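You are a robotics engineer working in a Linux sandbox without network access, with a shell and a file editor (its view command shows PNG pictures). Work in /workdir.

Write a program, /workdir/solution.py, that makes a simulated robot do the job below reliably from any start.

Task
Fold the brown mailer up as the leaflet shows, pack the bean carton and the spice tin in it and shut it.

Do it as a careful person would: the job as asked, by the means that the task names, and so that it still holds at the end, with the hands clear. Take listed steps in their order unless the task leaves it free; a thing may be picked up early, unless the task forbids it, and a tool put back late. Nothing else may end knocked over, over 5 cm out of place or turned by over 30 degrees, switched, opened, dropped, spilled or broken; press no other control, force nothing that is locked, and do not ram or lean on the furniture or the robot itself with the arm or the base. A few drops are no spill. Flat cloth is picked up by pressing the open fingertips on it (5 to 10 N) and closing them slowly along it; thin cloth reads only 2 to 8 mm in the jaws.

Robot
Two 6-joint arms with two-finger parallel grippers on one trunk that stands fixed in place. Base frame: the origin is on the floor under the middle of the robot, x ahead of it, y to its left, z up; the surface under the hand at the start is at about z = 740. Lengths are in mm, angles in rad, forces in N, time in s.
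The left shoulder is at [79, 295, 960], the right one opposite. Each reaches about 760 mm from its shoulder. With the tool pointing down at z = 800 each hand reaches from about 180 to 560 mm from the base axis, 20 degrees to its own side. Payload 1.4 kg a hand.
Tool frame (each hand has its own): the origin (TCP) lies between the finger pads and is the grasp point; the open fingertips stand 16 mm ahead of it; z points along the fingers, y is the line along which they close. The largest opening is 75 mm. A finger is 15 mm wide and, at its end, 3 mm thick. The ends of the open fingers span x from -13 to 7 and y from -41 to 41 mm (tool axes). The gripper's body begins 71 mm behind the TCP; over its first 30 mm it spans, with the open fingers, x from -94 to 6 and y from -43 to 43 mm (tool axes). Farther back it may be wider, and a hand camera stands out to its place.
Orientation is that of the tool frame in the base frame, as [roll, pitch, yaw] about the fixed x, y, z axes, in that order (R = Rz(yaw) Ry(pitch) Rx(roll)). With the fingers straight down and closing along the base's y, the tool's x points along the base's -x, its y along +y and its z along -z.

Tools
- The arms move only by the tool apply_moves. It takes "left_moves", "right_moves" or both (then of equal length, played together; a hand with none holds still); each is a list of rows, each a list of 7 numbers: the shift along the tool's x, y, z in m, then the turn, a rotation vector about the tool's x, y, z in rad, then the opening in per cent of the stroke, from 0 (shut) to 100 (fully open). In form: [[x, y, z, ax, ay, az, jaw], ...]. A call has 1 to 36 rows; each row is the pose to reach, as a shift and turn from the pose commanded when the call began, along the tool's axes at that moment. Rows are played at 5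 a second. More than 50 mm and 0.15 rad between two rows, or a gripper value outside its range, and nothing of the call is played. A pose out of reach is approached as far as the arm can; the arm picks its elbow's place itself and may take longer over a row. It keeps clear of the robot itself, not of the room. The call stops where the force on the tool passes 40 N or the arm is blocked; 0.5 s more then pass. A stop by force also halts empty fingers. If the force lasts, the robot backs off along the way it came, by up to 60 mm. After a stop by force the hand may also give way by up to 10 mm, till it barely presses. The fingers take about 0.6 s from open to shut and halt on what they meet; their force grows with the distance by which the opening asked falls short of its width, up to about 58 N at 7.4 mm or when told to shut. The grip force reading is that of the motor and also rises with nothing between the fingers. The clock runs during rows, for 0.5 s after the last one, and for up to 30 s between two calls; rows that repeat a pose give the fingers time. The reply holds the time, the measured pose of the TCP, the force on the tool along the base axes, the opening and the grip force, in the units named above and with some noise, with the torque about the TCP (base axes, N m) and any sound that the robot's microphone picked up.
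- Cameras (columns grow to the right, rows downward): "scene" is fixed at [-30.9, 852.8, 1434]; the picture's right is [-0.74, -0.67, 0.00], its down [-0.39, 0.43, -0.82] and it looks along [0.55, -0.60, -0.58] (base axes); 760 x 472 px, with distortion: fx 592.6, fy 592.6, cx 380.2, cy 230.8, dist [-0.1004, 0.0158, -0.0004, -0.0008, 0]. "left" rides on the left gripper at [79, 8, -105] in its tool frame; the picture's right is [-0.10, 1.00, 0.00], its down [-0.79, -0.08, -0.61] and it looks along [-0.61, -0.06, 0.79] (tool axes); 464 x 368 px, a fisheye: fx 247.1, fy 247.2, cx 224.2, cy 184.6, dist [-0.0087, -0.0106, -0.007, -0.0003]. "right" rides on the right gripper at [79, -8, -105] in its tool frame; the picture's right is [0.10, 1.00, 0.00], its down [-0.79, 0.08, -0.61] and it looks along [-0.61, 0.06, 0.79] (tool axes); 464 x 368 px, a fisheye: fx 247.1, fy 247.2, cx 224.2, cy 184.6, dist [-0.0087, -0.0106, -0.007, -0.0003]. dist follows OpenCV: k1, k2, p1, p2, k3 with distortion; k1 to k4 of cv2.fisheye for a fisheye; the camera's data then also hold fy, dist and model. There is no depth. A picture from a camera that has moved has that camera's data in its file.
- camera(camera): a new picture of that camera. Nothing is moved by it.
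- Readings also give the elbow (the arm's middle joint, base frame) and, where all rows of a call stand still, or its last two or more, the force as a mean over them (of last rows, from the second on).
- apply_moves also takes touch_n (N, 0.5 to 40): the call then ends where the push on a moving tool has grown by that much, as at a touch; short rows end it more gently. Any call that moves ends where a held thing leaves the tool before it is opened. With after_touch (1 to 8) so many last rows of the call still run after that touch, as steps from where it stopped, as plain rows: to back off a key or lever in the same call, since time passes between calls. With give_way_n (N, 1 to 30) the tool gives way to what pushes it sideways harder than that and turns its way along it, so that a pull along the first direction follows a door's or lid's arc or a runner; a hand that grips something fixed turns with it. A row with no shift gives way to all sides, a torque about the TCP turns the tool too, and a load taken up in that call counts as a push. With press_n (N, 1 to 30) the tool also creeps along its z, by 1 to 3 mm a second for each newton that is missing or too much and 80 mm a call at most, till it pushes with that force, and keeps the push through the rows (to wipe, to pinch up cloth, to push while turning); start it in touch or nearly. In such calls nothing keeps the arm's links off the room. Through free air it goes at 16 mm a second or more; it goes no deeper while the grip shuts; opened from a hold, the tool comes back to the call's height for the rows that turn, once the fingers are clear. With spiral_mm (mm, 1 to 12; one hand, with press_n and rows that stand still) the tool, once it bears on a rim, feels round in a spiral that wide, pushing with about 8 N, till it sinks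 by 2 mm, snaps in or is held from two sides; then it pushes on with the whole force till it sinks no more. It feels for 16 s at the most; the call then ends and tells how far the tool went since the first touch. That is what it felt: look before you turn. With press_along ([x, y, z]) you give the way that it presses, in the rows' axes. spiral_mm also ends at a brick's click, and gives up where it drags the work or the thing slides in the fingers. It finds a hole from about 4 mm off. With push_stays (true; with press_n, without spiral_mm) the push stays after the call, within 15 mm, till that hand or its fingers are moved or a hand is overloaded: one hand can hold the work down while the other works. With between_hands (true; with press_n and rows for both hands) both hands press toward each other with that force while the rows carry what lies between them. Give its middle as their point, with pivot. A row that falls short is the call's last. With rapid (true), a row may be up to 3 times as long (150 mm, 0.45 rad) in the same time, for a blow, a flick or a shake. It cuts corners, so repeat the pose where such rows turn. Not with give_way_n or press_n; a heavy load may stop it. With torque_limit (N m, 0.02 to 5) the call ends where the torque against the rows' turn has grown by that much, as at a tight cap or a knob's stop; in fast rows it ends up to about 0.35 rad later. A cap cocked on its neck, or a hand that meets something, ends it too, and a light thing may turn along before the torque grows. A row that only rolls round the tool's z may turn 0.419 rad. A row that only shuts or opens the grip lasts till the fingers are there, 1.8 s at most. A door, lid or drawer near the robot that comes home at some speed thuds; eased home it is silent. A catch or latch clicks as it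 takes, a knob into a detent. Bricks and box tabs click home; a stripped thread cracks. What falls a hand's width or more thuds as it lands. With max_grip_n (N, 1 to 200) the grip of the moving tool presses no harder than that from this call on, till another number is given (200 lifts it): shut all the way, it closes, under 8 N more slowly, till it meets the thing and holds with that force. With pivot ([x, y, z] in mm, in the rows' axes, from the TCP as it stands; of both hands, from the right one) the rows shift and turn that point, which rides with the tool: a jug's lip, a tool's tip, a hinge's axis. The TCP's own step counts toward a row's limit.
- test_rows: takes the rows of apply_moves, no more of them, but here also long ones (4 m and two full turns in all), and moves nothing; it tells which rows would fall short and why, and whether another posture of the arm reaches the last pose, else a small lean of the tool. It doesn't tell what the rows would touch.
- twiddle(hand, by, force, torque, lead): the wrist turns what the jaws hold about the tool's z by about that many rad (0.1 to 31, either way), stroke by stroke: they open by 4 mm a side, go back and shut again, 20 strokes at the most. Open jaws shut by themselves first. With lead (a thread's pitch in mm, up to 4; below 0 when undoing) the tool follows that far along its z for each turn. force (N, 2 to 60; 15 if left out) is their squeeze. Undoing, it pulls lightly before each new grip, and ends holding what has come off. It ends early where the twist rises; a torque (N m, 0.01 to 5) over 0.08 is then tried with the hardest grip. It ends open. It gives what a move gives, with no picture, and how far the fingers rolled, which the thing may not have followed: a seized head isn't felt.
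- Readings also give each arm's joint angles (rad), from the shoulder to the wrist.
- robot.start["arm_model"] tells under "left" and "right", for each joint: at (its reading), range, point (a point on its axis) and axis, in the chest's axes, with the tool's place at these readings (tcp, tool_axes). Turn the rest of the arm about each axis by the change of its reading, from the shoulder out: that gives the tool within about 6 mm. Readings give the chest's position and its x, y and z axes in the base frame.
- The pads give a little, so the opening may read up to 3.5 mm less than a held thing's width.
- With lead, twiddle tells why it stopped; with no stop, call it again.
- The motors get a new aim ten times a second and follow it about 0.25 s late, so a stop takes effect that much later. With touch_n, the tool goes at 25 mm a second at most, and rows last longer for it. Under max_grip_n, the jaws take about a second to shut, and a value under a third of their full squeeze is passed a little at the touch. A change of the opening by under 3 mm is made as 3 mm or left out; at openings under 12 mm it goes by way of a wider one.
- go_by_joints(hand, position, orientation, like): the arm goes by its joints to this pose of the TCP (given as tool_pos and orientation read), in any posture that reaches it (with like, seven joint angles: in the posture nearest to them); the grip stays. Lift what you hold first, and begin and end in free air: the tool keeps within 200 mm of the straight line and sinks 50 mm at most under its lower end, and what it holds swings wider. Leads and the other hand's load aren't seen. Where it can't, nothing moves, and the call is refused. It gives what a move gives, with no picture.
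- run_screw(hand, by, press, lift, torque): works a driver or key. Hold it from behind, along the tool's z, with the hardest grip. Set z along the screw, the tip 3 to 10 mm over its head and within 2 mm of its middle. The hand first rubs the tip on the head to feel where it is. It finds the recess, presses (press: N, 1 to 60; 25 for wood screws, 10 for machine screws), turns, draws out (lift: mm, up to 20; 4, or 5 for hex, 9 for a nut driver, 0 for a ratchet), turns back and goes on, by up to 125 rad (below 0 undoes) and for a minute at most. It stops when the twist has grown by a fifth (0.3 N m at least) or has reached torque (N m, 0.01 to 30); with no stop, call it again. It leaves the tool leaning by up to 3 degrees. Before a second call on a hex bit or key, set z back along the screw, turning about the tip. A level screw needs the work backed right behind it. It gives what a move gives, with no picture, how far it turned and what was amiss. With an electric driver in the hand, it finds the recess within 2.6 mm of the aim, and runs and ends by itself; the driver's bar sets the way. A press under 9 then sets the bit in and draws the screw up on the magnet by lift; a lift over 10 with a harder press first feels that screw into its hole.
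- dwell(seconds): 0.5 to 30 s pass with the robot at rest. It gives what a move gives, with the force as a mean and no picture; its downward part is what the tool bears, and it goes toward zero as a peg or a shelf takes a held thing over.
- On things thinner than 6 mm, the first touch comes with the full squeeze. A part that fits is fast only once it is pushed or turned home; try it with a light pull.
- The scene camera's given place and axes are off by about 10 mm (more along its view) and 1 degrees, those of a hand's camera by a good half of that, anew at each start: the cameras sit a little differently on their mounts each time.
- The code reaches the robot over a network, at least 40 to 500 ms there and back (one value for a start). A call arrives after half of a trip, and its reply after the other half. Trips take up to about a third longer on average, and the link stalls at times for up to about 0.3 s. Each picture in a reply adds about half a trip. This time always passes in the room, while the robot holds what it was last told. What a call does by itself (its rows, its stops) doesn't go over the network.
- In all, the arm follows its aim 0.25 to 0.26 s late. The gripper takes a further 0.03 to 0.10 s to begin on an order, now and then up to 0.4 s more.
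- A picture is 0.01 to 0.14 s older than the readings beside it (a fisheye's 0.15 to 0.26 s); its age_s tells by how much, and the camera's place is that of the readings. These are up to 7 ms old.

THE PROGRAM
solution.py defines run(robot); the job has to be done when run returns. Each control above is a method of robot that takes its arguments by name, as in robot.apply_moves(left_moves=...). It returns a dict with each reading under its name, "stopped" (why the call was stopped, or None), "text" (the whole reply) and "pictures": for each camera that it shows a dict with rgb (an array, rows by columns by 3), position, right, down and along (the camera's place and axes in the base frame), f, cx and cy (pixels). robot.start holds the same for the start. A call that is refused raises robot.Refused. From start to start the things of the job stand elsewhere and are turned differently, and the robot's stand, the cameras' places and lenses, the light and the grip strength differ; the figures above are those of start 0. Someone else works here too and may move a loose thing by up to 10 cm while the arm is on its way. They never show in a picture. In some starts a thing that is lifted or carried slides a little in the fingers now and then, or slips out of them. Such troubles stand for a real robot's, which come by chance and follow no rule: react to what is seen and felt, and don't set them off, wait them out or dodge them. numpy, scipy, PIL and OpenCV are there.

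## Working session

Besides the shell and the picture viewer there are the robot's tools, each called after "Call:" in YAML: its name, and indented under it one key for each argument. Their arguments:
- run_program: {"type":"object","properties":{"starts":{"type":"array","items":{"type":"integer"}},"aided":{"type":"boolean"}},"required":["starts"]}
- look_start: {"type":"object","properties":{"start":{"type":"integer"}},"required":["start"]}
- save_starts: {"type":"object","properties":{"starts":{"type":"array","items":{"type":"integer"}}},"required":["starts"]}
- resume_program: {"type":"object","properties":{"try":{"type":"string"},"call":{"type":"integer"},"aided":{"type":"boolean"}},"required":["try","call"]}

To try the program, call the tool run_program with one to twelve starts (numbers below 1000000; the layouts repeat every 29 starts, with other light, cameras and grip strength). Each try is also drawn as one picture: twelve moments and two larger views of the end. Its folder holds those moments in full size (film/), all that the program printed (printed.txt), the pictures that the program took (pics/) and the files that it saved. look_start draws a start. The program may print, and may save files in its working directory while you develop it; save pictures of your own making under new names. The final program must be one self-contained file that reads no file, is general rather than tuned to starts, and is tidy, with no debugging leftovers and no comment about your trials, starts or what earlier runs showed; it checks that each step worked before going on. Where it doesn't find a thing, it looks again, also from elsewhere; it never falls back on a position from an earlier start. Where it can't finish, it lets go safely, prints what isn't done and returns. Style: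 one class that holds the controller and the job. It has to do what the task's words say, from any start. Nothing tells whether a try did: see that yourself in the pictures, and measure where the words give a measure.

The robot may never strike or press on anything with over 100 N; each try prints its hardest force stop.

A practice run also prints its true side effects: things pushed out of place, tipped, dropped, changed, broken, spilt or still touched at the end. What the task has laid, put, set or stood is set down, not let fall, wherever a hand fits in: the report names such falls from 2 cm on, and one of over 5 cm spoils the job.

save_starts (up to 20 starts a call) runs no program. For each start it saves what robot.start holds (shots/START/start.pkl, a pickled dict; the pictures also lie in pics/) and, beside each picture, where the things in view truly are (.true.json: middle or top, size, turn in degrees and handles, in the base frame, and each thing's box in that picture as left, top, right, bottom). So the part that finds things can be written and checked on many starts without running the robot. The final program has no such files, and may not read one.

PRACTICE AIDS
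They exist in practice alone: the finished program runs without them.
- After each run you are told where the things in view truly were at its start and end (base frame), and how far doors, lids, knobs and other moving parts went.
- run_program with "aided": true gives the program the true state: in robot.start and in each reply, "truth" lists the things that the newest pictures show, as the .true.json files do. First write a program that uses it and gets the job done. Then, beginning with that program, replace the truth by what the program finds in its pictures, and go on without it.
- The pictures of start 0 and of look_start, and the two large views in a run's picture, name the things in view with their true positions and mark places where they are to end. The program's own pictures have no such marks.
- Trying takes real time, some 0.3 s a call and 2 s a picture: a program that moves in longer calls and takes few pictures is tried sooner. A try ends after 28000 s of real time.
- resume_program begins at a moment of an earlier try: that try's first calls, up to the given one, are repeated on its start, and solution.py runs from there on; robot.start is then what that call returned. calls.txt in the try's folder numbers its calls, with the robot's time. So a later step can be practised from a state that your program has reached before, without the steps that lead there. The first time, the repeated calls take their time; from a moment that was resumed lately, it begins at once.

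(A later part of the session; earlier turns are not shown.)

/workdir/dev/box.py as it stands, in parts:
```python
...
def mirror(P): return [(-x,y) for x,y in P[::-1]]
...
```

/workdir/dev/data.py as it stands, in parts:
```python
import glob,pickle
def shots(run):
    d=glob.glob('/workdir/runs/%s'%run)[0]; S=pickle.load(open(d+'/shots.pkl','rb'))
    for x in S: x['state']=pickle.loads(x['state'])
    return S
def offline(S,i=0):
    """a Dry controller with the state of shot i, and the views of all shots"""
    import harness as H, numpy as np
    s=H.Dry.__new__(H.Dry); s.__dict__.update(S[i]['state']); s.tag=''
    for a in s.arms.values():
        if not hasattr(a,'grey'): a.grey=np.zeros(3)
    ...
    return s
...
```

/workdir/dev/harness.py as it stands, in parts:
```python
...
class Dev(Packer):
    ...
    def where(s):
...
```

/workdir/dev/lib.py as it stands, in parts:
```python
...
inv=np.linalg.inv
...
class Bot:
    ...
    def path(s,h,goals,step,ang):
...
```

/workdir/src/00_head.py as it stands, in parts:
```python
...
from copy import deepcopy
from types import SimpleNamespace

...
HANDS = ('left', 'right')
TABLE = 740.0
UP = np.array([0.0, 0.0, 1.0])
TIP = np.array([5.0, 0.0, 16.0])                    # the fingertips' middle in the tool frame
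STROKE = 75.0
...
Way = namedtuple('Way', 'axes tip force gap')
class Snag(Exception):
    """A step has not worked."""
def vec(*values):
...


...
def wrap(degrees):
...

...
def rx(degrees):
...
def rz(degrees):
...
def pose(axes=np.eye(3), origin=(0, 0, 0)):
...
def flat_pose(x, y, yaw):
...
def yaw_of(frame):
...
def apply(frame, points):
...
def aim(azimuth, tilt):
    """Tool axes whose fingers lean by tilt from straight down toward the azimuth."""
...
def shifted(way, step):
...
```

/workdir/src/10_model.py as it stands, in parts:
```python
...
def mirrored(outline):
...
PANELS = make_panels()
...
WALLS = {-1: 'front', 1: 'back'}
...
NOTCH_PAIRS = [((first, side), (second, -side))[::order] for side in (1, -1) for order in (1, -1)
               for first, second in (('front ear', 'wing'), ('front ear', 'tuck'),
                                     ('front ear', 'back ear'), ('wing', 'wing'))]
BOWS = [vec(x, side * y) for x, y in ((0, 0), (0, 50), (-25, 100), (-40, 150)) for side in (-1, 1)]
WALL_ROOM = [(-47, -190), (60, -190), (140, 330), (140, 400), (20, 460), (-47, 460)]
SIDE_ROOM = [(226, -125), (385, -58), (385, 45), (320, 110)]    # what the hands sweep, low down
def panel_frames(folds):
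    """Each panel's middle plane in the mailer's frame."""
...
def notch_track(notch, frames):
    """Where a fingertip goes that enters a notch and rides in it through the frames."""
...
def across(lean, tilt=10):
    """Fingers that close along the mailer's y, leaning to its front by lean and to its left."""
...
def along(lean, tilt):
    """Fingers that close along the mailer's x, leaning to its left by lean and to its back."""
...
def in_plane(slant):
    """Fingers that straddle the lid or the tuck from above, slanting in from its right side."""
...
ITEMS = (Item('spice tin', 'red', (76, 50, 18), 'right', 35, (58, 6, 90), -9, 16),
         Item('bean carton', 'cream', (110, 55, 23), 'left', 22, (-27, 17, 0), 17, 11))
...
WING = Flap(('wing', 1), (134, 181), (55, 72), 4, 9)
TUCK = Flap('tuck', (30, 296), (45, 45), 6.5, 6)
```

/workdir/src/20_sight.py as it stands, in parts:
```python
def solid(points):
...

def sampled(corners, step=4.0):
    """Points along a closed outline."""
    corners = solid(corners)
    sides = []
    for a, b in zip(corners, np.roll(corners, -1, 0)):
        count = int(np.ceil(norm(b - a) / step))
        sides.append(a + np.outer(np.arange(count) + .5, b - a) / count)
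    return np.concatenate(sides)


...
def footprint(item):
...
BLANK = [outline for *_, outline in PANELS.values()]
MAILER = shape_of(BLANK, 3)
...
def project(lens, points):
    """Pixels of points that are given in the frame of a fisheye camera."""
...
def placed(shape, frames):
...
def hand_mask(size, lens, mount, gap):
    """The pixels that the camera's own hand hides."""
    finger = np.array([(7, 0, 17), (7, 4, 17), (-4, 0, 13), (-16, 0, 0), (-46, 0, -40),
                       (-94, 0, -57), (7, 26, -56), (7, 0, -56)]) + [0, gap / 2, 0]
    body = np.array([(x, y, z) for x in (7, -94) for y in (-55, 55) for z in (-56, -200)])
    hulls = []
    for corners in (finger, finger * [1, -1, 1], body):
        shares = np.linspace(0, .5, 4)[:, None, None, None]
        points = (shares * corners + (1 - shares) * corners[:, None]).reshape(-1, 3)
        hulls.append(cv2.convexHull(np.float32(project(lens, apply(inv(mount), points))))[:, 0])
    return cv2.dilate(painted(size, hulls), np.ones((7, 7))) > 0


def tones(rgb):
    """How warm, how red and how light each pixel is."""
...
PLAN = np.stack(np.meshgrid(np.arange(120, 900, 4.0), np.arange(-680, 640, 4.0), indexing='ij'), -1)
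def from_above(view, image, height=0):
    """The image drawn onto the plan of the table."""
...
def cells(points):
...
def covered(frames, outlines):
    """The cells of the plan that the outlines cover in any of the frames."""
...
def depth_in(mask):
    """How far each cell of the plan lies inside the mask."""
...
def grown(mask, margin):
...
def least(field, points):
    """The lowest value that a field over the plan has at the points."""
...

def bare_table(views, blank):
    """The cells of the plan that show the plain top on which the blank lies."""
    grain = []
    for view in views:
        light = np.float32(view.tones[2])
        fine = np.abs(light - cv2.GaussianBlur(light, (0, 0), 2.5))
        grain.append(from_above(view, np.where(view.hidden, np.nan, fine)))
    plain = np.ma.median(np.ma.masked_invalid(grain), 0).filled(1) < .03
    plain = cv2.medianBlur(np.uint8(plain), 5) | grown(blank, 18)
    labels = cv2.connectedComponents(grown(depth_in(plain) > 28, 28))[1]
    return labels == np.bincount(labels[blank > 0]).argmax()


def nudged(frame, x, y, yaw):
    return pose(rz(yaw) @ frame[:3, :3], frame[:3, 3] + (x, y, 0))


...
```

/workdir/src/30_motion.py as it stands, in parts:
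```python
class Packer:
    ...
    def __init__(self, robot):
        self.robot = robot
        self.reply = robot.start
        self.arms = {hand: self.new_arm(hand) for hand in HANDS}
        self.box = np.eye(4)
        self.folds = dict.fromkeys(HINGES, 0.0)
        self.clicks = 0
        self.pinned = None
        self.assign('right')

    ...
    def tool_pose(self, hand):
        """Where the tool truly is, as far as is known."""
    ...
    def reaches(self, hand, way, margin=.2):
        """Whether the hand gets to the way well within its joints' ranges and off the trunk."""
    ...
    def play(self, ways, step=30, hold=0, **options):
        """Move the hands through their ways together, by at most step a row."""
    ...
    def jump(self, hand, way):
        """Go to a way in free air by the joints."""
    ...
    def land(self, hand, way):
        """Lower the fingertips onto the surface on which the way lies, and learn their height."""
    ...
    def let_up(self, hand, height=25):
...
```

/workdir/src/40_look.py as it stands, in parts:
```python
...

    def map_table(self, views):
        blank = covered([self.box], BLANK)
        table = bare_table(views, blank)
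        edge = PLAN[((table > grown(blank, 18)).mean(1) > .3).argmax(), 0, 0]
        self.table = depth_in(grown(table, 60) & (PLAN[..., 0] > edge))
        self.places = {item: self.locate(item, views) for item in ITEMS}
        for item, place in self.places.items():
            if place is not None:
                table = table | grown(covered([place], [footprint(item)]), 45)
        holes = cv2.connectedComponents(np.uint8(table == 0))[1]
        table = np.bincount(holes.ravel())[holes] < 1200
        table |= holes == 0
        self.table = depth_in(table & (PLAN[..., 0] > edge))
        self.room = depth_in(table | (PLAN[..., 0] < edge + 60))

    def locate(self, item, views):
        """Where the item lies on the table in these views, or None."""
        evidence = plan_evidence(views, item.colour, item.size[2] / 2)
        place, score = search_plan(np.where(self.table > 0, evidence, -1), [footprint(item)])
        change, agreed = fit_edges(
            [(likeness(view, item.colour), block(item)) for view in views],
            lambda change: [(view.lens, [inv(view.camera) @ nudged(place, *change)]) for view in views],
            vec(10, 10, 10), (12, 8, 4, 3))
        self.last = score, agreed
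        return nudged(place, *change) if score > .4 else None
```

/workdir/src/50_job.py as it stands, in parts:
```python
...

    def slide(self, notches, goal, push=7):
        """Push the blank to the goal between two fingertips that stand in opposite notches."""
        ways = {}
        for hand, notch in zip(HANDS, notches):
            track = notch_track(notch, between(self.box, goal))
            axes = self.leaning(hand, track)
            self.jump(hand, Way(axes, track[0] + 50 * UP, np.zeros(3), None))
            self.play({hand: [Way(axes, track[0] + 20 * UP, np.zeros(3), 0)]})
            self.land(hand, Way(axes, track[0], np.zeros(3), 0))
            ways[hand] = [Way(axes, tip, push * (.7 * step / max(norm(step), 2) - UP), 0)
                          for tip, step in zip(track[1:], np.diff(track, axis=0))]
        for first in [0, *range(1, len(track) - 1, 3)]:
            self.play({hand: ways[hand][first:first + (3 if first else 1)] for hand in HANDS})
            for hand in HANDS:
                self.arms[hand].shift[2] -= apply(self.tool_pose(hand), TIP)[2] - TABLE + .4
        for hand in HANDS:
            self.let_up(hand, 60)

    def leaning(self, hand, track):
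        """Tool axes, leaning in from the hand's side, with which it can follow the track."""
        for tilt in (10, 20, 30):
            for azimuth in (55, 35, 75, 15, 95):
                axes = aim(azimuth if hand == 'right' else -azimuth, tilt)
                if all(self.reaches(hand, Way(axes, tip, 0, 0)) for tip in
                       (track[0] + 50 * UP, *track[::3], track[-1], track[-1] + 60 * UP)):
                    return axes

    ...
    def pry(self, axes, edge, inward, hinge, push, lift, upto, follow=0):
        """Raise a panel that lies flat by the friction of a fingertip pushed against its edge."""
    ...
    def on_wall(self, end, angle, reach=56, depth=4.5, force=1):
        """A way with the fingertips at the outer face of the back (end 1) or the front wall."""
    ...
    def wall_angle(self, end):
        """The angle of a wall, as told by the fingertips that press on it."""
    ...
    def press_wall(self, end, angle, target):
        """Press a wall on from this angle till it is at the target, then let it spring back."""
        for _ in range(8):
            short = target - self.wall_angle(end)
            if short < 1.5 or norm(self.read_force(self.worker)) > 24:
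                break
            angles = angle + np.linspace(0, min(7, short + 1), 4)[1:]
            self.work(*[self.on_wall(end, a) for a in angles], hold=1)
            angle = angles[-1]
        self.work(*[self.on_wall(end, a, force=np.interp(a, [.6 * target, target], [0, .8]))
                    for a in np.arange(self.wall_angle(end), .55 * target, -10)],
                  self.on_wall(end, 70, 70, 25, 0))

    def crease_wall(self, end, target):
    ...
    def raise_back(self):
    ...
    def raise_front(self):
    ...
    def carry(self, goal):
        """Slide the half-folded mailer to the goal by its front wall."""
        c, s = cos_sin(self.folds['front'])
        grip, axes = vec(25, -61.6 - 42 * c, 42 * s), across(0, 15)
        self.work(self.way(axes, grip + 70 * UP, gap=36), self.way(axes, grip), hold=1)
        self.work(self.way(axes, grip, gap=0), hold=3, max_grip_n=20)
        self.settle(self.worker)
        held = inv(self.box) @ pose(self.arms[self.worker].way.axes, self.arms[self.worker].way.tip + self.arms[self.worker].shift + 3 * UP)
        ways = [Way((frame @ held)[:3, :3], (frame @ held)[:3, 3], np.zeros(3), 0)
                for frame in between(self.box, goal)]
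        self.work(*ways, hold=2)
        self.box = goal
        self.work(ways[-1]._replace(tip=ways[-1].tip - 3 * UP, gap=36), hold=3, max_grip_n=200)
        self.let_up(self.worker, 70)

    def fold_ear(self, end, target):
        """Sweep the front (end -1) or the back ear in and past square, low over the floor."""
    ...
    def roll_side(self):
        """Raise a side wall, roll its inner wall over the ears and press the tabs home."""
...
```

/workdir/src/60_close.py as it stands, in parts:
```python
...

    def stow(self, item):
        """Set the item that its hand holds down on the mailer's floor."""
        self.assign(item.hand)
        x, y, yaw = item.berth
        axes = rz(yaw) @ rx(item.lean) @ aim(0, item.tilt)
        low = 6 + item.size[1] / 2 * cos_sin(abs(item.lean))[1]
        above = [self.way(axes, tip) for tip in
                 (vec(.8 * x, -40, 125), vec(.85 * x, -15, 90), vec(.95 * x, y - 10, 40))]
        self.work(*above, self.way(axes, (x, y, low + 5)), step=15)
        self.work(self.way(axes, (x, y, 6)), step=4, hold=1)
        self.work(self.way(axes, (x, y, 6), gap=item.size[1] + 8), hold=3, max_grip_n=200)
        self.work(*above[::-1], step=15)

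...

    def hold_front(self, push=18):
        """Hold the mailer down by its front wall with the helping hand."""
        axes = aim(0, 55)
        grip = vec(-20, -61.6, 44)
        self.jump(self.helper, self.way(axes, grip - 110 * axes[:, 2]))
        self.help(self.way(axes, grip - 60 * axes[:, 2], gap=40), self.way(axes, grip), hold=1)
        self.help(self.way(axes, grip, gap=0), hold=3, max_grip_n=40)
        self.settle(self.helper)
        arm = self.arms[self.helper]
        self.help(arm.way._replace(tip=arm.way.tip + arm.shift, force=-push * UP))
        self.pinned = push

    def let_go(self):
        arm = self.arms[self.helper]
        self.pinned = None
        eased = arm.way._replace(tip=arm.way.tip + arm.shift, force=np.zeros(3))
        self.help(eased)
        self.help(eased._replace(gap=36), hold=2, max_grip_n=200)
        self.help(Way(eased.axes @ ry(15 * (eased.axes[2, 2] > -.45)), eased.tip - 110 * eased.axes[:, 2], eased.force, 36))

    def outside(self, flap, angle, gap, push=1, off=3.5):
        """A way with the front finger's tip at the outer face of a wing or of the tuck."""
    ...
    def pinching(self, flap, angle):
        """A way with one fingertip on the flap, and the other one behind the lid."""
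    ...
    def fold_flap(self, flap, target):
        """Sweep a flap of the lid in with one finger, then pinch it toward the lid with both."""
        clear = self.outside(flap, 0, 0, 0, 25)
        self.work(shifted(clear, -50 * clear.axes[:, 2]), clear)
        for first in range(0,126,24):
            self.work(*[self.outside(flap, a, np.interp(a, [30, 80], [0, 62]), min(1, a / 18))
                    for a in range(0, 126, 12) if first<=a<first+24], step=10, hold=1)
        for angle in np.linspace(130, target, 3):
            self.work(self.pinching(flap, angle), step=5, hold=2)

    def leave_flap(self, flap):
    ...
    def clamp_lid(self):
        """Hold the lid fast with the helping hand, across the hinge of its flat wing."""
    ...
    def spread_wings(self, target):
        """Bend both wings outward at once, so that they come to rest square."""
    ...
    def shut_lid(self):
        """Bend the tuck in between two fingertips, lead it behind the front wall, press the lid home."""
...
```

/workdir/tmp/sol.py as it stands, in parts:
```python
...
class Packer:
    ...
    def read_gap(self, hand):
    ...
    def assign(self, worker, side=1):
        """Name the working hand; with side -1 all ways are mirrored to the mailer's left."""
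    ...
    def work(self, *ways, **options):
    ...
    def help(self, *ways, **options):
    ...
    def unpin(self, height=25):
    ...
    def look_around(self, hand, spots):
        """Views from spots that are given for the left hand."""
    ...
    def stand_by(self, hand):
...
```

```bash
cd /workdir; python3 - <<'E'
def sub(f,a,b,n=1):
    t=open(f).read(); assert a in t,(f,a); open(f,'w').write(t.replace(a,b,n))
def between(f,a,b,new):
    t=open(f).read(); i=t.index(a); j=t.index(b,i) if b else len(t); open(f,'w').write(t[:i]+new+t[j:])
between('src/20_sight.py','def bare_table','def nudged','''def bare_table(views, blank):
    """The cells of the plan that show the plain top on which the blank lies, and its near edge."""
    grain = []
    for view in views:
        light = np.float32(view.tones[2])
        fine = np.abs(light - cv2.GaussianBlur(light, (0, 0), 2.5))
        grain.append(from_above(view, np.where(view.hidden, np.nan, fine)))
    grain = np.ma.median(np.ma.masked_invalid(grain), 0).filled(1)
    ahead = PLAN[..., 0]
    edge = ahead[(np.median(grain, 1) > .024) & (ahead[:, 0] < 360)].max(initial=ahead.min())
    plain = (cv2.medianBlur(np.uint8(grain < .03), 5) | grown(blank, 18)) & (ahead > edge)
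    labels = cv2.connectedComponents(grown(depth_in(plain) > 32, 32))[1]
    return labels == np.bincount(labels[blank > 0]).argmax(), edge


''')
between('src/40_look.py','    def map_table','    def locate','''    def map_table(self, views):
        """Find the items, and chart how far the table's edges and the furniture are."""
        table, edge = bare_table(views, covered([self.box], BLANK))
        ahead = PLAN[..., 0] - edge
        self.table = depth_in(grown(table, 60) & (ahead > 0))
        for item in ITEMS:
            self.places[item] = self.locate(item, views)
            if self.places[item] is not None:
                table = table | grown(covered([self.places[item]], [footprint(item)]), 45)
        holes = cv2.connectedComponents(np.uint8(table == 0))[1]
        table = table | (np.bincount(holes.ravel())[holes] < 1200)
        self.table = depth_in(table & (ahead > 0))
        self.room = depth_in(table | (ahead < 70))

''')
sub('src/30_motion.py',"        self.clicks = 0\n","        self.places = {}\n        self.table = self.room = None\n        self.clicks = 0\n")
sub('src/40_look.py',"return nudged(place, *change) if score > .4 else None","return nudged(place, *change) if score > .25 and agreed > .3 else None")
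open('src/40_look.py','a').write('''
    def vantage(self, hand, target, offset):
        """A way from which the camera, offset from the target, has it in the picture's clear half."""
        axes = aim(np.degrees(np.arctan2(-offset[1], -offset[0])),
                   np.degrees(np.arctan2(norm(offset[:2]), offset[2])) - 19)
        return Way(axes, target + offset + axes @ (TIP - self.arms[hand].mount[:3, 3]), np.zeros(3), None)

    def glance(self, target, offset, *hinges):
        """Look at a point of the mailer with the working hand, to see how these hinges stand."""
        self.jump(self.worker, self.vantage(self.worker, apply(self.box, target * self.mirror),
                                            self.box[:3, :3] @ (offset * self.mirror)))
        self.track([self.view(self.worker)], hinges)

    def inspect(self, *hinges):
        """Look at the whole mailer from both sides, to see where it is and how these hinges stand."""
        points = apply(self.box, placed(MAILER, list(panel_frames(self.folds).values())))
        middle, views = (points.min(0) + points.max(0)) / 2, []
        for hand, side in zip(HANDS, (1, -1)):
            self.jump(hand, self.vantage(hand, middle, vec(-150, side * 270, TABLE + 320 - middle[2])))
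            views.append(self.view(hand))
        self.track(views, hinges)

    def track(self, views, hinges):
        pass

    def height(self, name):
        """How high the far edge of a panel stands above the table."""
        outline = solid(PANELS[name][3])
        far = outline[norm(np.cross(outline - PANELS[name][1], PANELS[name][2]), axis=1).argmax()]
        return apply(panel_frames(self.folds)[name], far)[2] - 1.5
''')
open('src/45_plan.py','w').write('''
    # ---- Making room

    def crowding(self, frames, points):
        """How much the points come too near to the furniture as they ride through the frames."""
        return np.mean([max(0, 30 - least(self.room, apply(frame, points))) for frame in frames])

    def route(self, start, goal, points):
        """Poses from the start to the goal, bowed aside as far as the furniture asks."""
        frames = between(start, goal)
        shares = np.sin(np.linspace(0, np.pi, len(frames)))
        routes = [[nudged(frame, *bow * share, 0) for frame, share in zip(frames, shares)] for bow in BOWS]
        costs = [self.crowding(route, points) + norm(bow) / 50 for route, bow in zip(routes, BOWS)]
        return routes[np.argmin(costs)]

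    def choose_places(self):
        """Choose the station for the long walls, with the lid to one side, and the bench for the rest."""
        def station_cost(choice):
            side, shift = choice
            goal = station(*choice)
            return (self.crowding([goal], MAILER.points) + abs(shift) / 10
                    + abs(wrap(yaw_of(goal) - yaw_of(self.box))) / 3 - 8 * side)

        def station(side, shift):
            return flat_pose(385, shift - 40 * side, -90 - 90 * side)

        self.side, shift = min(product((1, -1), range(-90, 91, 15)), key=station_cost)
        self.station = station(self.side, shift)
        reach = sampled(SIDE_ROOM + mirrored(SIDE_ROOM))
        self.bench = nudged(BENCH, *min(
            product((0, -10), (-30, 0, 30), range(-15, 16, 5)), key=lambda change:
            self.crowding([nudged(BENCH, *change)], reach) + norm(change * vec(.3, .15, .5))))

    def clear_way(self):
        """Move the items to where neither the mailer nor the hands will sweep."""
        walls = placed(MAILER, list(panel_frames({**self.folds, 'front': 80, 'back': 80}).values()))
        swept = (covered(self.route(self.box, self.station, MAILER.points), [hull(MAILER.points)])
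                 | covered(self.route(self.station, self.bench, walls), [hull(walls)])
                 | covered([self.station], [WALL_ROOM * vec(self.side, 1)])
                 | covered([self.bench], [SIDE_ROOM + mirrored(SIDE_ROOM)]))
        free = np.minimum(depth_in(swept == 0) - depth_in(swept), self.table + 10)
        for item in ITEMS:
            rim = sampled(footprint(item), 15)
            if least(free, apply(self.places[item], rim)) < 22:
                self.park(item, lambda spot: min(40, least(free, apply(spot, rim))))

    def park(self, item, margin):
        """Set the item down on the nearest spot that has a good margin."""
        grip = self.pick(item)
        place = self.places[item]
        changes = np.array(list(product(*[range(-300, 301, 20)] * 2, range(-90, 91, 30))))
        costs = [norm(change * vec(.06, .06, .03)) - margin(nudged(place, *change)) for change in changes]
        for index in np.argsort(costs):
            spot = nudged(place, *changes[index])
            way = Way(spot[:3, :3] @ grip, spot[:3, 3], np.zeros(3), None)
            if all(self.reaches(item.hand, shifted(way, height * UP), .3) for height in (0, 90)):
                break
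        self.play({item.hand: [shifted(way, 25 * UP)]})
        self.play({item.hand: [shifted(way, 4 * UP)]}, step=6, hold=1)
        self.play({item.hand: [shifted(way, 4 * UP)._replace(gap=STROKE)]}, hold=3, max_grip_n=200)
        self.play({item.hand: [shifted(way, 80 * UP)]})
        self.places[item] = spot

    def plan_slide(self, frames):
        """Both hands' tracks and axes, in two opposite notches, for as many frames as can be."""
        for count in sorted({int(np.ceil(share * len(frames))) for share in (1, .7, .5, .3)})[::-1]:
            pairs = [[notch_track(notch, frames[:count]) for notch in pair] for pair in NOTCH_PAIRS]
            pairs.sort(key=lambda tracks: max(
                np.abs(norm((track - self.arms[hand].points[0])[:, :2], axis=1) - 350).max()
                for hand, track in zip(HANDS, tracks)))
            for tracks in pairs:
                tips = np.concatenate(tracks)
                if ((tracks[0] - tracks[1])[:, 1].min() > 40 and least(self.table, tips) > 10
                        and least(self.room, tips) > 45):
                    leans = [self.leaning(hand, track) for hand, track in zip(HANDS, tracks)]
                    if all(axes is not None for axes in leans):
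                        return frames[:count], tracks, leans
        raise Snag('the fingers find no hold on the blank')
''')
sub('src/00_head.py',"from types import","from itertools import product\nfrom types import")
sub('src/10_model.py',"BOWS =","BENCH = flat_pose(425, 0, -90)\nBOWS =")
sub('src/20_sight.py',"def sampled(",'''def hull(points):
    return cv2.convexHull(np.float32(points[:, :2]))[:, 0]


def sampled(''')
sub('src/20_sight.py',"hulls.append(cv2.convexHull(np.float32(project(lens, apply(inv(mount), points))))[:, 0])","hulls.append(hull(project(lens, apply(inv(mount), points))))")
between('src/30_motion.py','    def slide(','    def leaning' if '    def leaning' in open('src/30_motion.py').read() else None,'') if '    def slide(' in open('src/30_motion.py').read() else None
between('src/50_job.py','    def slide(','    def leaning','''    def slide(self, goal, push=7):
        """Push the blank toward the goal between two fingertips that stand in opposite notches."""
        frames, tracks, leans = self.plan_slide(self.route(self.box, goal, MAILER.points))
        ways = {}
        for hand, track, axes in zip(HANDS, tracks, leans):
            self.jump(hand, Way(axes, track[0] + 60 * UP, np.zeros(3), None))
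            self.play({hand: [Way(axes, track[0] + 20 * UP, np.zeros(3), 0)]})
            self.land(hand, Way(axes, track[0], np.zeros(3), 0))
            ways[hand] = [Way(axes, tip, push * (.7 * step / max(norm(step), 2) - UP), 0)
                          for tip, step in zip(track[1:], np.diff(track, axis=0))]
        for first in [0, *range(1, len(frames), 3)]:
            self.play({hand: ways[hand][first:first + (3 if first else 1)] for hand in HANDS})
            for hand in HANDS:
                self.arms[hand].shift[2] -= apply(self.tool_pose(hand), TIP)[2] - TABLE + .4
        self.box = frames[-1]
        for hand in HANDS:
            self.let_up(hand, 60)

''')
E
cd tmp; python3 v13.py 1 4 34 7 42 15 17 21 24 26 27 16 | cut -c1-60 | head -3; cat > v15.py <<'E'
import sys,time,warnings; sys.path.insert(0,'/workdir/dev')
from harness import *
from data import *
ims=[]
def P(f): return '(%.0f %.0f %.0f)'%(*f[:2,3],yaw_of(f))
for st in map(int,sys.argv[1:]):
    S=shots('105_start%d'%st); s=offline(S); m=pickle.load(open('map%d.pkl'%st,'rb')); s.__dict__.update(m); s.places=dict(zip(ITEMS,m['places'])); s.clear=False; s.rec=[]
    for a in s.arms.values(): a.way=a.way._replace(gap=75)
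    t0=time.time(); s.choose_places(); o='%2d %s S%s Y%s'%(st,P(s.box),P(s.station),P(s.bench))
    im=np.dstack([np.uint8(s.table>0)*80+np.uint8(s.room>0)*80]*3)
    def draw(f,out,c): cv2.polylines(im,[np.int32(cells(apply(f,solid(x)))) for x in out],True,c)
    draw(s.box,BLANK,(0,120,200)); draw(s.station,BLANK,(255,0,0)); draw(s.bench,[SIDE_ROOM+mirrored(SIDE_ROOM)],(0,255,0))
    def pick(item):
        place=s.places[item]
        for flip, lean in [(flip, lean) for lean in (0, 8, -8, 16, -16) for flip in (0, 180)]:
            g=rz(flip) @ rx(lean) @ aim(0, item.tilt); way = Way(place[:3, :3] @ g, place[:3, 3], np.zeros(3), STROKE)
            if s.reaches(item.hand, way) and s.reaches(item.hand, shifted(way, 60 * UP)): return g
        print('no grip')
    s.pick=pick; s.play=lambda *a,**k:0
    old=dict(s.places); s.clear_way()
    for it in ITEMS:
        draw(old[it],[footprint(it)],(0,0,255)); draw(s.places[it],[footprint(it)],(255,255,255))
    for k in range(5):
        try: fr,tr,le=s.plan_slide(s.route(s.box,s.station,MAILER.points))
        except Snag as e: o+=' '+str(e); break
        s.box=fr[-1]; o+=' >'+P(s.box)
        for t,c in zip(tr,((255,255,0),(255,0,255))): cv2.polylines(im,[np.int32(cells(t))],False,c,2)
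        if norm(s.box-s.station)<1: break
    print(o,'%.1fs'%(time.time()-t0)); ims.append(im[::-1,::-1])
cv2.imwrite('m.png',np.vstack([np.hstack(ims[i:i+4]) for i in range(0,len(ims),4)]))
E
python3 v15.py 1 4 34 7 42 15 17 21 24 26 27 16
```

```text
 1 (498 -113 6) S(385 -20 0) Y(425 0 -90) >(416 -83 2) >(385 -20 0) 1.8s
 4 (308 -57 -136) S(385 -100 -180) Y(415 0 -75) >(385 -100 180) 1.0s
no gripTraceback (most recent call last):
  File "/workdir/tmp/v13.py", line 8, in <module>
    T=S[-1]['truth']; t0=time.time(); s.map_table(V); o='%2d %.1fs'%(st,time.time()-t0)
                                      ~~~~~~~~~~~^^^
  File "sol.py", line 841, in map_table
    self.places[item] = self.locate(item, views)
    ^^^^^^^^^^^
AttributeError: 'Dry' object has no attribute 'places'
Traceback (most recent call last):
  File "/workdir/tmp/v15.py", line 20, in <module>
    old=dict(s.places); s.clear_way()
                        ~~~~~~~~~~~^^
  File "sol.py", line 933, in clear_way
    self.park(item, lambda spot: min(40, least(free, apply(spot, rim))))
    ~~~~~~~~~^^^^^^^^^^^^^^^^^^^^^^^^^^^^^^^^^^^^^^^^^^^^^^^^^^^^^^^^^^^
  File "sol.py", line 943, in park
    way = Way(spot[:3, :3] @ grip, spot[:3, 3], np.zeros(3), None)
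              ~~~~~~~~~~~~~^~~~~~
ValueError: matmul: Input operand 1 does not have enough dimensions (has 0, gufunc core with signature (n?,k),(k,m?)->(n?,m?) requires 1)
```

View /workdir/tmp/m.png

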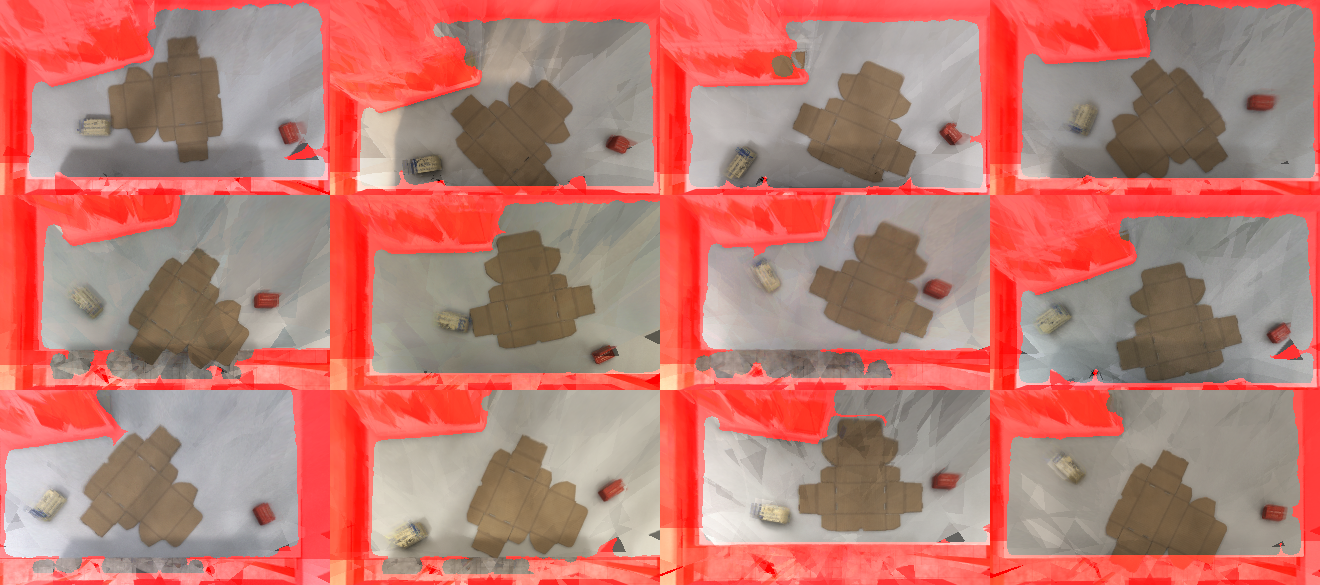

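```bash
cd /workdir; cat > dev/ed.py <<'E'
def sub(f,a,b,n=1):
    f='/workdir/src/'+f if '/' not in f else f
    t=open(f).read(); assert a in t,(f,a); open(f,'w').write(t.replace(a,b,n))
def between(f,a,b,new):
    f='/workdir/src/'+f if '/' not in f else f
    t=open(f).read(); i=t.index(a); j=t.index(b,i) if b else len(t); open(f,'w').write(t[:i]+new+t[j:])
E
python3 - <<'E'
import sys; sys.path.insert(0,'dev')
from ed import *
between('45_plan.py','        free = np.minimum','    def plan_slide','''        free = np.minimum(depth_in(swept == 0) - depth_in(swept), self.table + 10)
        for item in ITEMS:
            self.find(item)
            if least(free, apply(self.places[item], sampled(footprint(item)))) < 22:
                self.park(item, free)

    def park(self, item, free):
        """Move the item to a near spot that lies deep in the free field and suits the hand."""
        grip = self.pick(item, (12, 22, 0, 35))
        place, rim = self.places[item], sampled(footprint(item), 15)
        changes = np.array(list(product(*[range(-300, 301, 20)] * 2, range(-90, 91, 30))))
        costs = [norm(change * vec(.06, .06, .03)) - min(40, least(free, apply(nudged(place, *change), rim)))
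                 for change in changes]
        spots = (nudged(place, *changes[index]) for index in np.argsort(costs))
        spot = next((spot for spot in spots if self.handles(item, spot, grip)
                     and self.handles(item, spot, aim(0, item.tilt), aim(180, item.tilt))), place)
        way = self.holding(item, spot, grip)
        self.play({item.hand: [shifted(way, 25 * UP)._replace(gap=0)]})
        self.play({item.hand: [shifted(way, 4 * UP)._replace(gap=0)]}, step=6, hold=1)
        self.play({item.hand: [shifted(way, 4 * UP)]}, hold=3, max_grip_n=200)
        self.play({item.hand: [shifted(way, 70 * UP)]})
        self.places[item] = spot

''')
between('60_close.py','    def pick(','    def stow','''    def holding(self, item, place, grip):
        """The way of the open hand round the item, with its lower fingertip on the table."""
        return Way(place[:3, :3] @ grip, place[:3, 3] + abs(grip[2, 1]) * STROKE / 2 * UP, np.zeros(3), STROKE)

    def handles(self, item, place, *grips):
        """Whether the hand can take the item from the place with one of the grips."""
        return any(all(self.reaches(item.hand, shifted(self.holding(item, place, grip), height * UP))
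                       for height in (0, 70)) for grip in grips)

    def choose_grip(self, item, tilts):
        """Tool axes in the item's frame with which the hand can take it across its width, or None."""
        grips = (rz(flip) @ rx(lean) @ aim(0, tilt)
                 for lean, tilt, flip in product((0, 8, -8), tilts, (0, 180)))
        return next((grip for grip in grips if self.handles(item, self.places[item], grip)), None)

    def find(self, item):
        """Look for the item if its place is not known."""
        for hand in (item.hand, *HANDS):
            if self.places[item] is None:
                self.places[item] = self.locate(item, self.look_around(hand, SURVEY[:2] + SURVEY[-1:]))
        if self.places[item] is None:
            raise Snag(f'the {item.name} is not to be seen')

    def holds(self, item):
        return abs(self.read_gap(item.hand) - item.size[1]) < 7

    def pick(self, item, tilts):
        """Take the item with the fingers at one of the tilts; gives the grip."""
        hand = item.hand
        for _ in range(8):
            self.find(item)
            place, grip = self.places[item], self.choose_grip(item, tilts)
            if grip is None:
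                raise Snag(f'the {item.name} is out of reach')
            above = shifted(self.holding(item, place, grip), 60 * UP)
            self.jump(hand, above)
            self.play({hand: [above]}, hold=2, max_grip_n=200)
            seen = self.places[item] = self.locate(item, [self.view(hand)])
            if seen is None:
                continue
            if (seen[:3, 0] @ place[:3, 0]) < 0:
                seen = self.places[item] = nudged(seen, 0, 0, 180)
            if norm(seen[:3, 3] - place[:3, 3]) > 15 or abs(wrap(yaw_of(seen) - yaw_of(place))) > 8:
                continue
            way = self.holding(item, seen, grip)
            self.play({hand: [shifted(way, 35 * UP)]})
            self.land(hand, way)
            self.play({hand: [shifted(way, 3 * UP)]})
            self.play({hand: [shifted(way, 3 * UP)._replace(gap=0)]}, hold=4, max_grip_n=item.squeeze)
            self.play({hand: [shifted(way, 25 * UP)._replace(gap=0)]}, step=8)
            if self.holds(item):
                return grip
            self.play({hand: [shifted(way, 3 * UP), shifted(way, 60 * UP)]}, max_grip_n=200)
        raise Snag(f'the {item.name} cannot be picked up')

''')
between('60_close.py','    def hold_front','    def let_go','')
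sub('50_job.py','''        self.work(*[self.on_wall(end, a, force=np.interp(a, [.6 * target, target], [0, .8]))''','''        self.folds[WALLS[end]] = min(86, .647 * (self.wall_angle(end) - 18))
        self.work(*[self.on_wall(end, a, force=np.interp(a, [.6 * target, target], [0, .8]))''')
sub('60_close.py','''        for first in range(0,126,24):
            self.work(*[self.outside(flap, a, np.interp(a, [30, 80], [0, 62]), min(1, a / 18))
                    for a in range(0, 126, 12) if first<=a<first+24], step=10, hold=1)
''','''        for angles in np.array_split(np.arange(0, 126, 12), 6):
            self.work(*[self.outside(flap, a, np.interp(a, [30, 80], [0, 62]), min(1, a / 18))
                        for a in angles], step=10, hold=1)
''')
open('src/70_steps.py','w').write('''
    # ---- The steps of the leaflet

    def own(self, name):
        """The panel of that name on the side at which the work is."""
        return name, int(self.mirror[0])

    def off(self, goal):
        """How far the mailer is from the goal, counting a degree as 3 mm."""
        return max(norm(goal[:3, 3] - self.box[:3, 3]), 3 * abs(wrap(yaw_of(goal) - yaw_of(self.box))))

    def lay_out(self):
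        """Turn the blank so that its lid points to one hand and its front wall to the other."""
        self.choose_places()
        self.clear_way()
        for _ in range(6):
            self.inspect()
            if self.off(self.station) < 25:
                return
            self.slide(self.station)
        raise Snag('the blank does not slide into place')

    def fold_back_wall(self):
        self.assign(HANDS[self.side > 0], self.side)
        self.jump(self.worker, self.way(across(0), (0, 320, 70)))
        self.jump(self.helper, self.way(across(-55), (0, -50, 70)))
        self.pin(across(-55), 0, -36, 22)
        for _ in range(4):
            self.pry(across(0), (0, 310.5), (0, -1), (0, 61.7), 7, 1.6, 38, .7)
            self.glance(vec(0, 260, 10), vec(150, 60, 170), 'back', 'lid', 'tuck')
            if self.height('tuck') > 12:
                break
        self.raise_back()
        self.crease_wall(1, 143)
        self.work(self.way(across(50), (0, 150, 70)), self.way(across(30, 20), (0, 200, 130)))
        self.unpin(20)
        self.help(self.way(across(-55), (0, -170, 50)))
        self.inspect('back', 'lid', 'tuck')

    def fold_front_wall(self):
        self.assign(HANDS[self.side < 0], self.side)
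        axes = across(0, 40)
        self.jump(self.worker, self.way(across(-12, 15), (22, -220, 90)))
        self.help(self.way(across(10, 35), (0, 170, 285)), self.way(axes, (0, -60, 285)),
                  self.way(axes, (20, -60, 60)), self.way(axes, (20, -5, 25), gap=0))
        self.pin(axes, 20, -5, 24)
        for _ in range(6):
            self.pry(across(-12, 15), (22, -129), (0, 1), (0, -61.6), 15, 5.5, 30)
            self.glance(vec(22, -115, 0), vec(40, -170, 130), 'front')
            if self.folds['front'] > 5:
                break
        self.work(self.way(across(0, 15), (22, -150, 30)))
        self.raise_front()
        self.unpin(15)
        self.pin(across(-3, 40), 20, 26, 20)
        self.crease_wall(-1, 142)
        self.unpin(20)
        self.work(self.way(across(-35, 15), (22, -170, 90)))
        self.jump(self.worker, self.way(across(0, 15), (60, -340, 200)))
        self.help(self.way(axes, (20, -12, 30)), self.way(axes, (20, -12, 85)),
                  self.way(across(0, 15), (25, -60, 120)))
        self.glance(vec(0, -30, 30), vec(60, -270, 220), 'front')
        self.jump(self.worker, self.way(across(0, 15), (60, -340, 200)))
        self.assign(self.helper, self.side)
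        self.carry(self.bench)
        self.work(self.way(across(0, 15), (120, -70, 140)))
        self.inspect('front', 'back', 'lid')

    def take_side(self, side):
        """Put the working hand over a side wall and hold the floor down with the other one."""
        self.assign(HANDS[side > 0], side)
        axes = along(-10, 27)
        self.jump(self.worker, self.way(along(45, 10), (230, 0, 120)))
        self.jump(self.helper, self.way(axes, (-150, -40, 140)))
        self.help(self.way(axes, (-42, -25, 110), gap=0))
        self.pin(axes, -42, -8, 20)

    def leave_side(self):
        axes = along(-10, 27)
        self.unpin(20)
        self.help(self.way(axes, (-42, -25, 110)), self.way(axes, (-150, -40, 140)))

    def fold_ears(self, side):
        self.take_side(side)
        for end, name in ((1, 'back ear'), (-1, 'front ear')):
            self.fold_ear(end, 155)
            self.folds[name, side] = 84
        self.leave_side()
        self.inspect(('back ear', side), ('front ear', side))

    def fold_side_wall(self, side):
        self.take_side(side)
        names = [(name, side) for name in ('outer', 'ridge', 'inner')]
        for _ in range(4):
            self.pry(along(0, 25), (242, -8), (-1, 0), (103.3, 0), 7, 1.8, 40)
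            self.track([self.view(self.worker)], names)
            if self.height(('inner', side)) > 7:
                break
        self.roll_side()
        self.folds.update(dict.fromkeys(names, 90), front=89, back=89)
        self.work(self.way(along(0, 25), (230, -8, 130)))
        self.leave_side()
        self.inspect(*names)

    def pack(self, item):
        side = 1 if item.hand == 'right' else -1
        if self.choose_grip(item, [item.tilt]) is None:
            around = grown(covered([self.box], [PANELS['floor'][3]]), 110)
            self.park(item, np.minimum(depth_in(around == 0) - depth_in(around), self.table + 10))
        grip = self.pick(item, [item.tilt])
        self.assign(item.hand)
        self.work(shifted(self.holding(item, self.places[item], grip), 70 * UP)._replace(gap=0))
        axes = rz(item.berth[2]) @ rx(item.lean) @ aim(0, item.tilt)
        self.jump(item.hand, self.way(axes, (side * 200, -50, 140)))
        self.view(item.hand)
        self.stow(item)
        self.work(self.way(axes, (side * 220, -50, 140)))
        self.inspect()

    def fold_flaps(self):
        self.assign('left', -1)
        self.clamp_lid()
        self.jump(self.worker, self.way(rx(98) @ in_plane(55), (230, 40, 200)))
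        self.fold_flap(WING, 160)
        self.work(self.pinching(CLAMP, 158), step=8)
        self.work(self.pinching(CLAMP, 170)._replace(gap=0), hold=4, max_grip_n=45)
        self.let_go()
        self.assign('right')
        self.pinned = .1
        self.fold_flap(WING, 162)
        self.leave_flap(WING)
        self.work(self.way(rx(98) @ in_plane(50), (150, 70, 220)))
        self.fold_flap(TUCK, 140)
        self.leave_flap(TUCK)
        self.work(self.way(rx(98) @ in_plane(50), (200, 0, 250)))
        self.pinned = None
        self.assign('left', -1)
        self.leave_flap(WING)
        self.work(self.way(rx(98) @ in_plane(60), (230, 20, 190)))
        self.folds.update({'tuck': 78, ('wing', 1): 100, ('wing', -1): 100})
        self.inspect('lid', 'tuck', ('wing', 1), ('wing', -1))
        self.spread_wings(89)
        self.inspect('lid', 'tuck', ('wing', 1), ('wing', -1))

    def shut(self):
        self.stand_by('left')
        self.assign('right')
        self.jump('right', self.way(rx(95) @ in_plane(45), (100, 30, 240)))
        self.shut_lid()
        self.folds.update(lid=88, tuck=90)
        self.inspect('lid')

    def steps(self):
        return [('look round', self.survey), ('lay the blank out', self.lay_out),
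                ('raise the back wall', self.fold_back_wall), ('raise the front wall', self.fold_front_wall),
                ('fold the right ears in', partial(self.fold_ears, 1)),
                ('fold the left ears in', partial(self.fold_ears, -1)),
                ('roll the left wall', partial(self.fold_side_wall, -1)),
                ('roll the right wall', partial(self.fold_side_wall, 1)),
                *[(f'pack the {item.name}', partial(self.pack, item)) for item in ITEMS],
                ('fold the flaps of the lid', self.fold_flaps), ('shut the lid', self.shut)]
''')
sub('00_head.py',"from itertools","from functools import partial\nfrom itertools")
open('src/10_model.py','a').write("CLAMP = WING._replace(spot=(114, 194), slants=(72, 72))\n")
between('50_job.py','        held = inv(self.box)','        self.work(*ways, hold=2)','''        arm = self.arms[self.worker]
        held = inv(self.box) @ pose(arm.way.axes, arm.way.tip + arm.shift + 3 * UP)
        points = placed(MAILER, list(panel_frames(self.folds).values()))
        poses = [frame @ held for frame in self.route(self.box, goal, points)]
        ways = [Way(frame[:3, :3], frame[:3, 3], np.zeros(3), 0) for frame in poses]
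''')
E
cd tmp; sed -i 's/s.map_table(V)/s.places={}; s.map_table(V)/; s/np.r_\[P\[:2,3\]-t\[.centre.\]\[:2\],(yaw_of(P)-t\[.yaw.\]+90)%180-90\])$/&/' v13.py; python3 v13.py 1 4 34 7 42 15 17 21 24 26 27 16 | cut -c1-60 | head -3
python3 - <<'E'
t=open('v15.py').read(); a=t.index("    def pick(item)"); b=t.index("    s.pick=pick")
open('v15.py','w').write(t[:a]+"    pick=s.choose_grip\n"+t[b:].replace("    for k in range(5)","    o+=str([s.choose_grip(it,[it.tilt]) is not None for it in ITEMS])\n    for k in range(5)"))
E
python3 v15.py 1 4 34 7 42 15 17 21 24 26 27 16; cat ../runs/097*/trace.txt | cut -c1-150 | head -70
```

```text
 1 1.4s | 0.83 0.56 [-1.3 -5.9 -1.0] 0.93 0.59 [-0.6 -6.3 -0
 4 1.4s | 0.90 0.51 [-4.0 -1.4  0.5] 0.92 0.49 [-2.9 -1.4 -0
34 1.6s | 0.86 0.69 [-2.8  1.5  0.0] 0.94 0.67 [-2.1  0.9 -0
 1 (498 -113 6) S(385 -20 0) Y(425 0 -90)[True, True] >(416 -83 2) >(385 -20 0) 1.9s
 4 (308 -57 -136) S(385 -100 -180) Y(415 0 -75)[True, True] >(385 -100 180) 1.0s
[374] hold_front:682 l(-36 -62 38.1) F(-0 -2 1) g40.3/0 | 
[375] hold_front:683 l(-34 -62 37.6) F(-0 0 2) g2.7/33 | 447 -13 741 -90 
[376] hold_front:686 l(-39 -65 32.4) F(-0 1 18) g2.7/33 | 447 -13 742 -90 
[377] fold_flap:715 r(136 77 136.0) F(1 4 -1) | 
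[378] fold_flap:717 r(131 21 125.7) F(3 4 0) | 447 -13 741 -90 lid=14 wingR=38
[379] fold_flap:717 r(114 25 129.7) F(1 -2 -0) g37.6/0 | 447 -13 742 -90 innerR=97 topR=83 wingR=64
     ! l wrist-tuck 2@[-35 -68 38.]
[380] fold_flap:717 r(86 43 135.1) F(2 -4 -0) g61.9/0 | lid=8 tuck=-1 wingR=100
     ! l wrist-tuck 3@[-35 -68 38.]
[381] fold_flap:717 r(69 51 135.9) F(2 -2 0) g61.9/0 | 447 -13 741 -90 lid=0 wingR=119
[382] fold_flap:720 r(66 39 129.8) F(2 4 -0) g36.9/0 | lid=6 wingR=129
[383] fold_flap:720 r(58 44 129.3) F(2 -4 1) g27.4/1 | wingR=145
[384] fold_flap:720 r(54 51 130.4) F(2 -4 -0) g16.3/0 | wingR=161
[385] leave_flap:724 r(68 46 132.9) F(0 3 -1) g56.2/0 | 447 -13 742 -90 lid=4 wingR=123
[386] leave_flap:725 r(125 55 134.2) F(-1 -4 1) g61.9/0 | wingR=86
[387] leave_flap:726 r(183 54 167.5) F(-2 -4 -0) g61.9/0 | 
[387] wing r(183 54 167.5) F(-2 -4 -0) g61.9/0 | 447 -13 742 -90 innerR=97 topR=83 outerR=90 fearR=90 innerL=95 bearR=90 topL=84 fearL=90 outerL=90 fr
[388] job:6 r(248 41 187.2) F(-2 -3 -1) g61.9/0 | 
     ! r J6 lim 2@[250 34 190.]
[389] leave_front:693 l(-34 -65 38.9) F(1 3 -3) g2.3/54 | 446 -13 742 -90 
[390] leave_front:694 l(-34 -64 38.9) F(1 1 -2) g36.1/0 | 446 -13 741 -90 lid=6
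[391] leave_front:695 l(-115 -61 128.3) F(1 -0 -1) g36.1/0 | 
[392] job:6 l(-221 -69 150.1) F(1 -2 -1) g36.1/0 | 
[395] hold_front:682 r(-33 -65 38.1) F(-1 -2 1) g39.5/0 | 
[396] hold_front:683 r(-32 -62 37.7) F(-1 -2 0) g2.7/33 | 446 -13 742 -90 
[397] hold_front:686 r(-35 -67 33.1) F(0 0 21) g2.7/34 | 
[398] fold_flap:715 l(137 74 134.9) F(0 0 1) | 
[399] fold_flap:717 l(132 19 123.2) F(2 4 -1) | wingL=40
[400] fold_flap:717 l(113 22 126.6) F(2 -3 1) g37.2/0 | wingL=67
[401] fold_flap:717 l(85 41 134.5) F(2 -4 -1) g61.6/0 | wingL=101 lid=8
[402] fold_flap:717 l(69 48 135.5) F(2 -4 1) g61.6/0 | wingL=120 lid=2
[403] fold_flap:720 l(65 37 129.1) F(1 3 -0) g36.5/0 | 446 -13 741 -90 wingL=131 lid=8
[404] fold_flap:720 l(58 44 129.0) F(2 -4 0) g27.4/0 | wingL=146 lid=6
[405] fold_flap:720 l(54 48 129.5) F(2 -4 1) g16.7/1 | 446 -13 742 -90 wingL=161
[406] clamp_lid:730 l(71 49 130.9) F(-0 2 2) g11.4/2 | 446 -12 741 -90 wingL=159 lid=8
[407] clamp_lid:731 l(69 51 132.3) F(1 -4 0) g4.6/54 | 446 -12 742 -90 wingL=172
[408] leave_front:693 r(-30 -63 39.7) F(-1 -1 -3) g2.3/53 | 
[409] leave_front:694 r(-30 -63 40.0) F(-1 0 -2) g36.5/0 | 447 -13 742 -89 
[410] leave_front:695 r(-111 -64 127.4) F(-0 -1 -1) g36.5/0 | 447 -13 741 -88 
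[411] job:8 r(-220 -72 149.2) F(1 -1 0) g36.5/0 | 
[411] clamped l(68 52 132.0) F(1 -0 -0) g4.6/54 | 447 -13 741 -88 innerR=97 topR=83 outerR=90 fearR=90 innerL=95 bearR=90 topL=84 fearL=90 outerL=90 f
[412] job:9 r(221 71 220.1) F(-2 -3 -0) g36.5/0 | 448 -14 742 -88 
     ! r J4 lim 2@[220 64 220.]
[413] fold_flap:715 r(31 60 235.6) F(0 1 2) | 
     ! r J4 lim 7@[193 62 229.]
[414] fold_flap:717 r(33 11 222.9) F(0 7 2) | 451 -13 742 -91 lid=11 tuck=28
[415] fold_flap:717 r(35 11 200.8) F(-0 -1 2) g37.6/0 | 448 -14 742 -90 lid=10 tuck=69
[416] fold_flap:717 r(36 21 174.2) F(0 -3 4) g62.3/1 | 449 -15 742 -88 tuck=97
[417] fold_flap:717 r(35 40 162.3) F(-1 -1 3) g62.3/0 | 450 -16 741 -87 lid=8 tuck=118
[418] fold_flap:720 r(29 35 158.5) F(1 3 4) g39.1/3 | 451 -15 742 -87 tuck=127
  [419] ['stopped in row 3 (right hand): the held thing left the tool; the commanded pose is now the measured one']
[419] fold_flap:720 r(29 37 156.3) F(2 -2 5) g34.2/1 | 451 -15 741 -88 tuck=133
[420] fold_flap:720 r(27 39 153.2) F(2 -3 4) g30.4/1 | 451 -15 742 -88 tuck=139
[421] leave_flap:724 r(33 37 159.5) F(-0 -1 -0) g56.6/0 | 451 -15 741 -88 tuck=122
[422] leave_flap:725 r(29 36 220.1) F(1 -5 -2) g62.3/0 | 451 -15 742 -87 tuck=78
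[423] leave_flap:726 r(79 34 270.5) F(-1 0 -0) g62.3/0 | 
[424] leave_flap:724 l(69 44 132.7) F(-0 3 -1) g56.2/0 | 451 -17 741 -88 wingL=118
[425] leave_flap:725 l(125 51 132.2) F(-0 0 0) g62.3/0 | wingL=104
[426] leave_flap:726 l(186 51 167.9) F(0 0 -2) g62.3/0 | 
[426] done l(186 51 167.9) F(0 0 -2) g62.3/0 | 451 -17 741 -88 innerR=97 topR=83 outerR=90 fearR=90 innerL=95 bearR=90 topL=84 fearL=90 outerL=90 fron
[426] end l(186 51 167.9) F(0 0 -2) g62.3/0 r(-81 30 269.9) F(0 1 -0) g62.3/0 | 451 -17 741 -88 innerR=97 topR=83 outerR=90 fearR=90 innerL=95 bearR=9Traceback (most recent call last):
  File "/workdir/tmp/v15.py", line 15, in <module>
    old=dict(s.places); s.clear_way()
                        ~~~~~~~~~~~^^
  File "sol.py", line 935, in clear_way
    self.park(item, free)
    ~~~~~~~~~^^^^^^^^^^^^
  File "sol.py", line 945, in park
    spot = next((spot for spot in spots if self.handles(item, spot, grip)
                 and self.handles(item, spot, aim(0, item.tilt), aim(180, item.tilt))), place)
  File "sol.py", line 945, in <genexpr>
    spot = next((spot for spot in spots if self.handles(item, spot, grip)
                                           ~~~~~~~~~~~~^^^^^^^^^^^^^^^^^^
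  File "sol.py", line 1163, in handles
    return any(all(self.reaches(item.hand, shifted(self.holding(item, place, grip), height * UP))
                   for height in (0, 70)) for grip in grips)
  File "sol.py", line 1163, in <genexpr>
    return any(all(self.reaches(item.hand, shifted(self.holding(item, place, grip), height * UP))
               ~~~^^^^^^^^^^^^^^^^^^^^^^^^^^^^^^^^^^^^^^^^^^^^^^^^^^^^^^^^^^^^^^^^^^^^^^^^^^^^^^^
                   for height in (0, 70)) for grip in grips)
                   ^^^^^^^^^^^^^^^^^^^^^^
  File "sol.py", line 1163, in <genexpr>
    return any(all(self.reaches(item.hand, shifted(self.holding(item, place, grip), height * UP))
                                                   ~~~~~~~~~~~~^^^^^^^^^^^^^^^^^^^
  File "sol.py", line 1159, in holding
    return Way(place[:3, :3] @ grip, place[:3, 3] + abs(grip[2, 1]) * STROKE / 2 * UP, np.zeros(3), STROKE)
               ~~~~~~~~~~~~~~^~~~~~
ValueError: matmul: Input operand 1 does not have enough dimensions (has 0, gufunc core with signature (n?,k),(k,m?)->(n?,m?) requires 1)
```

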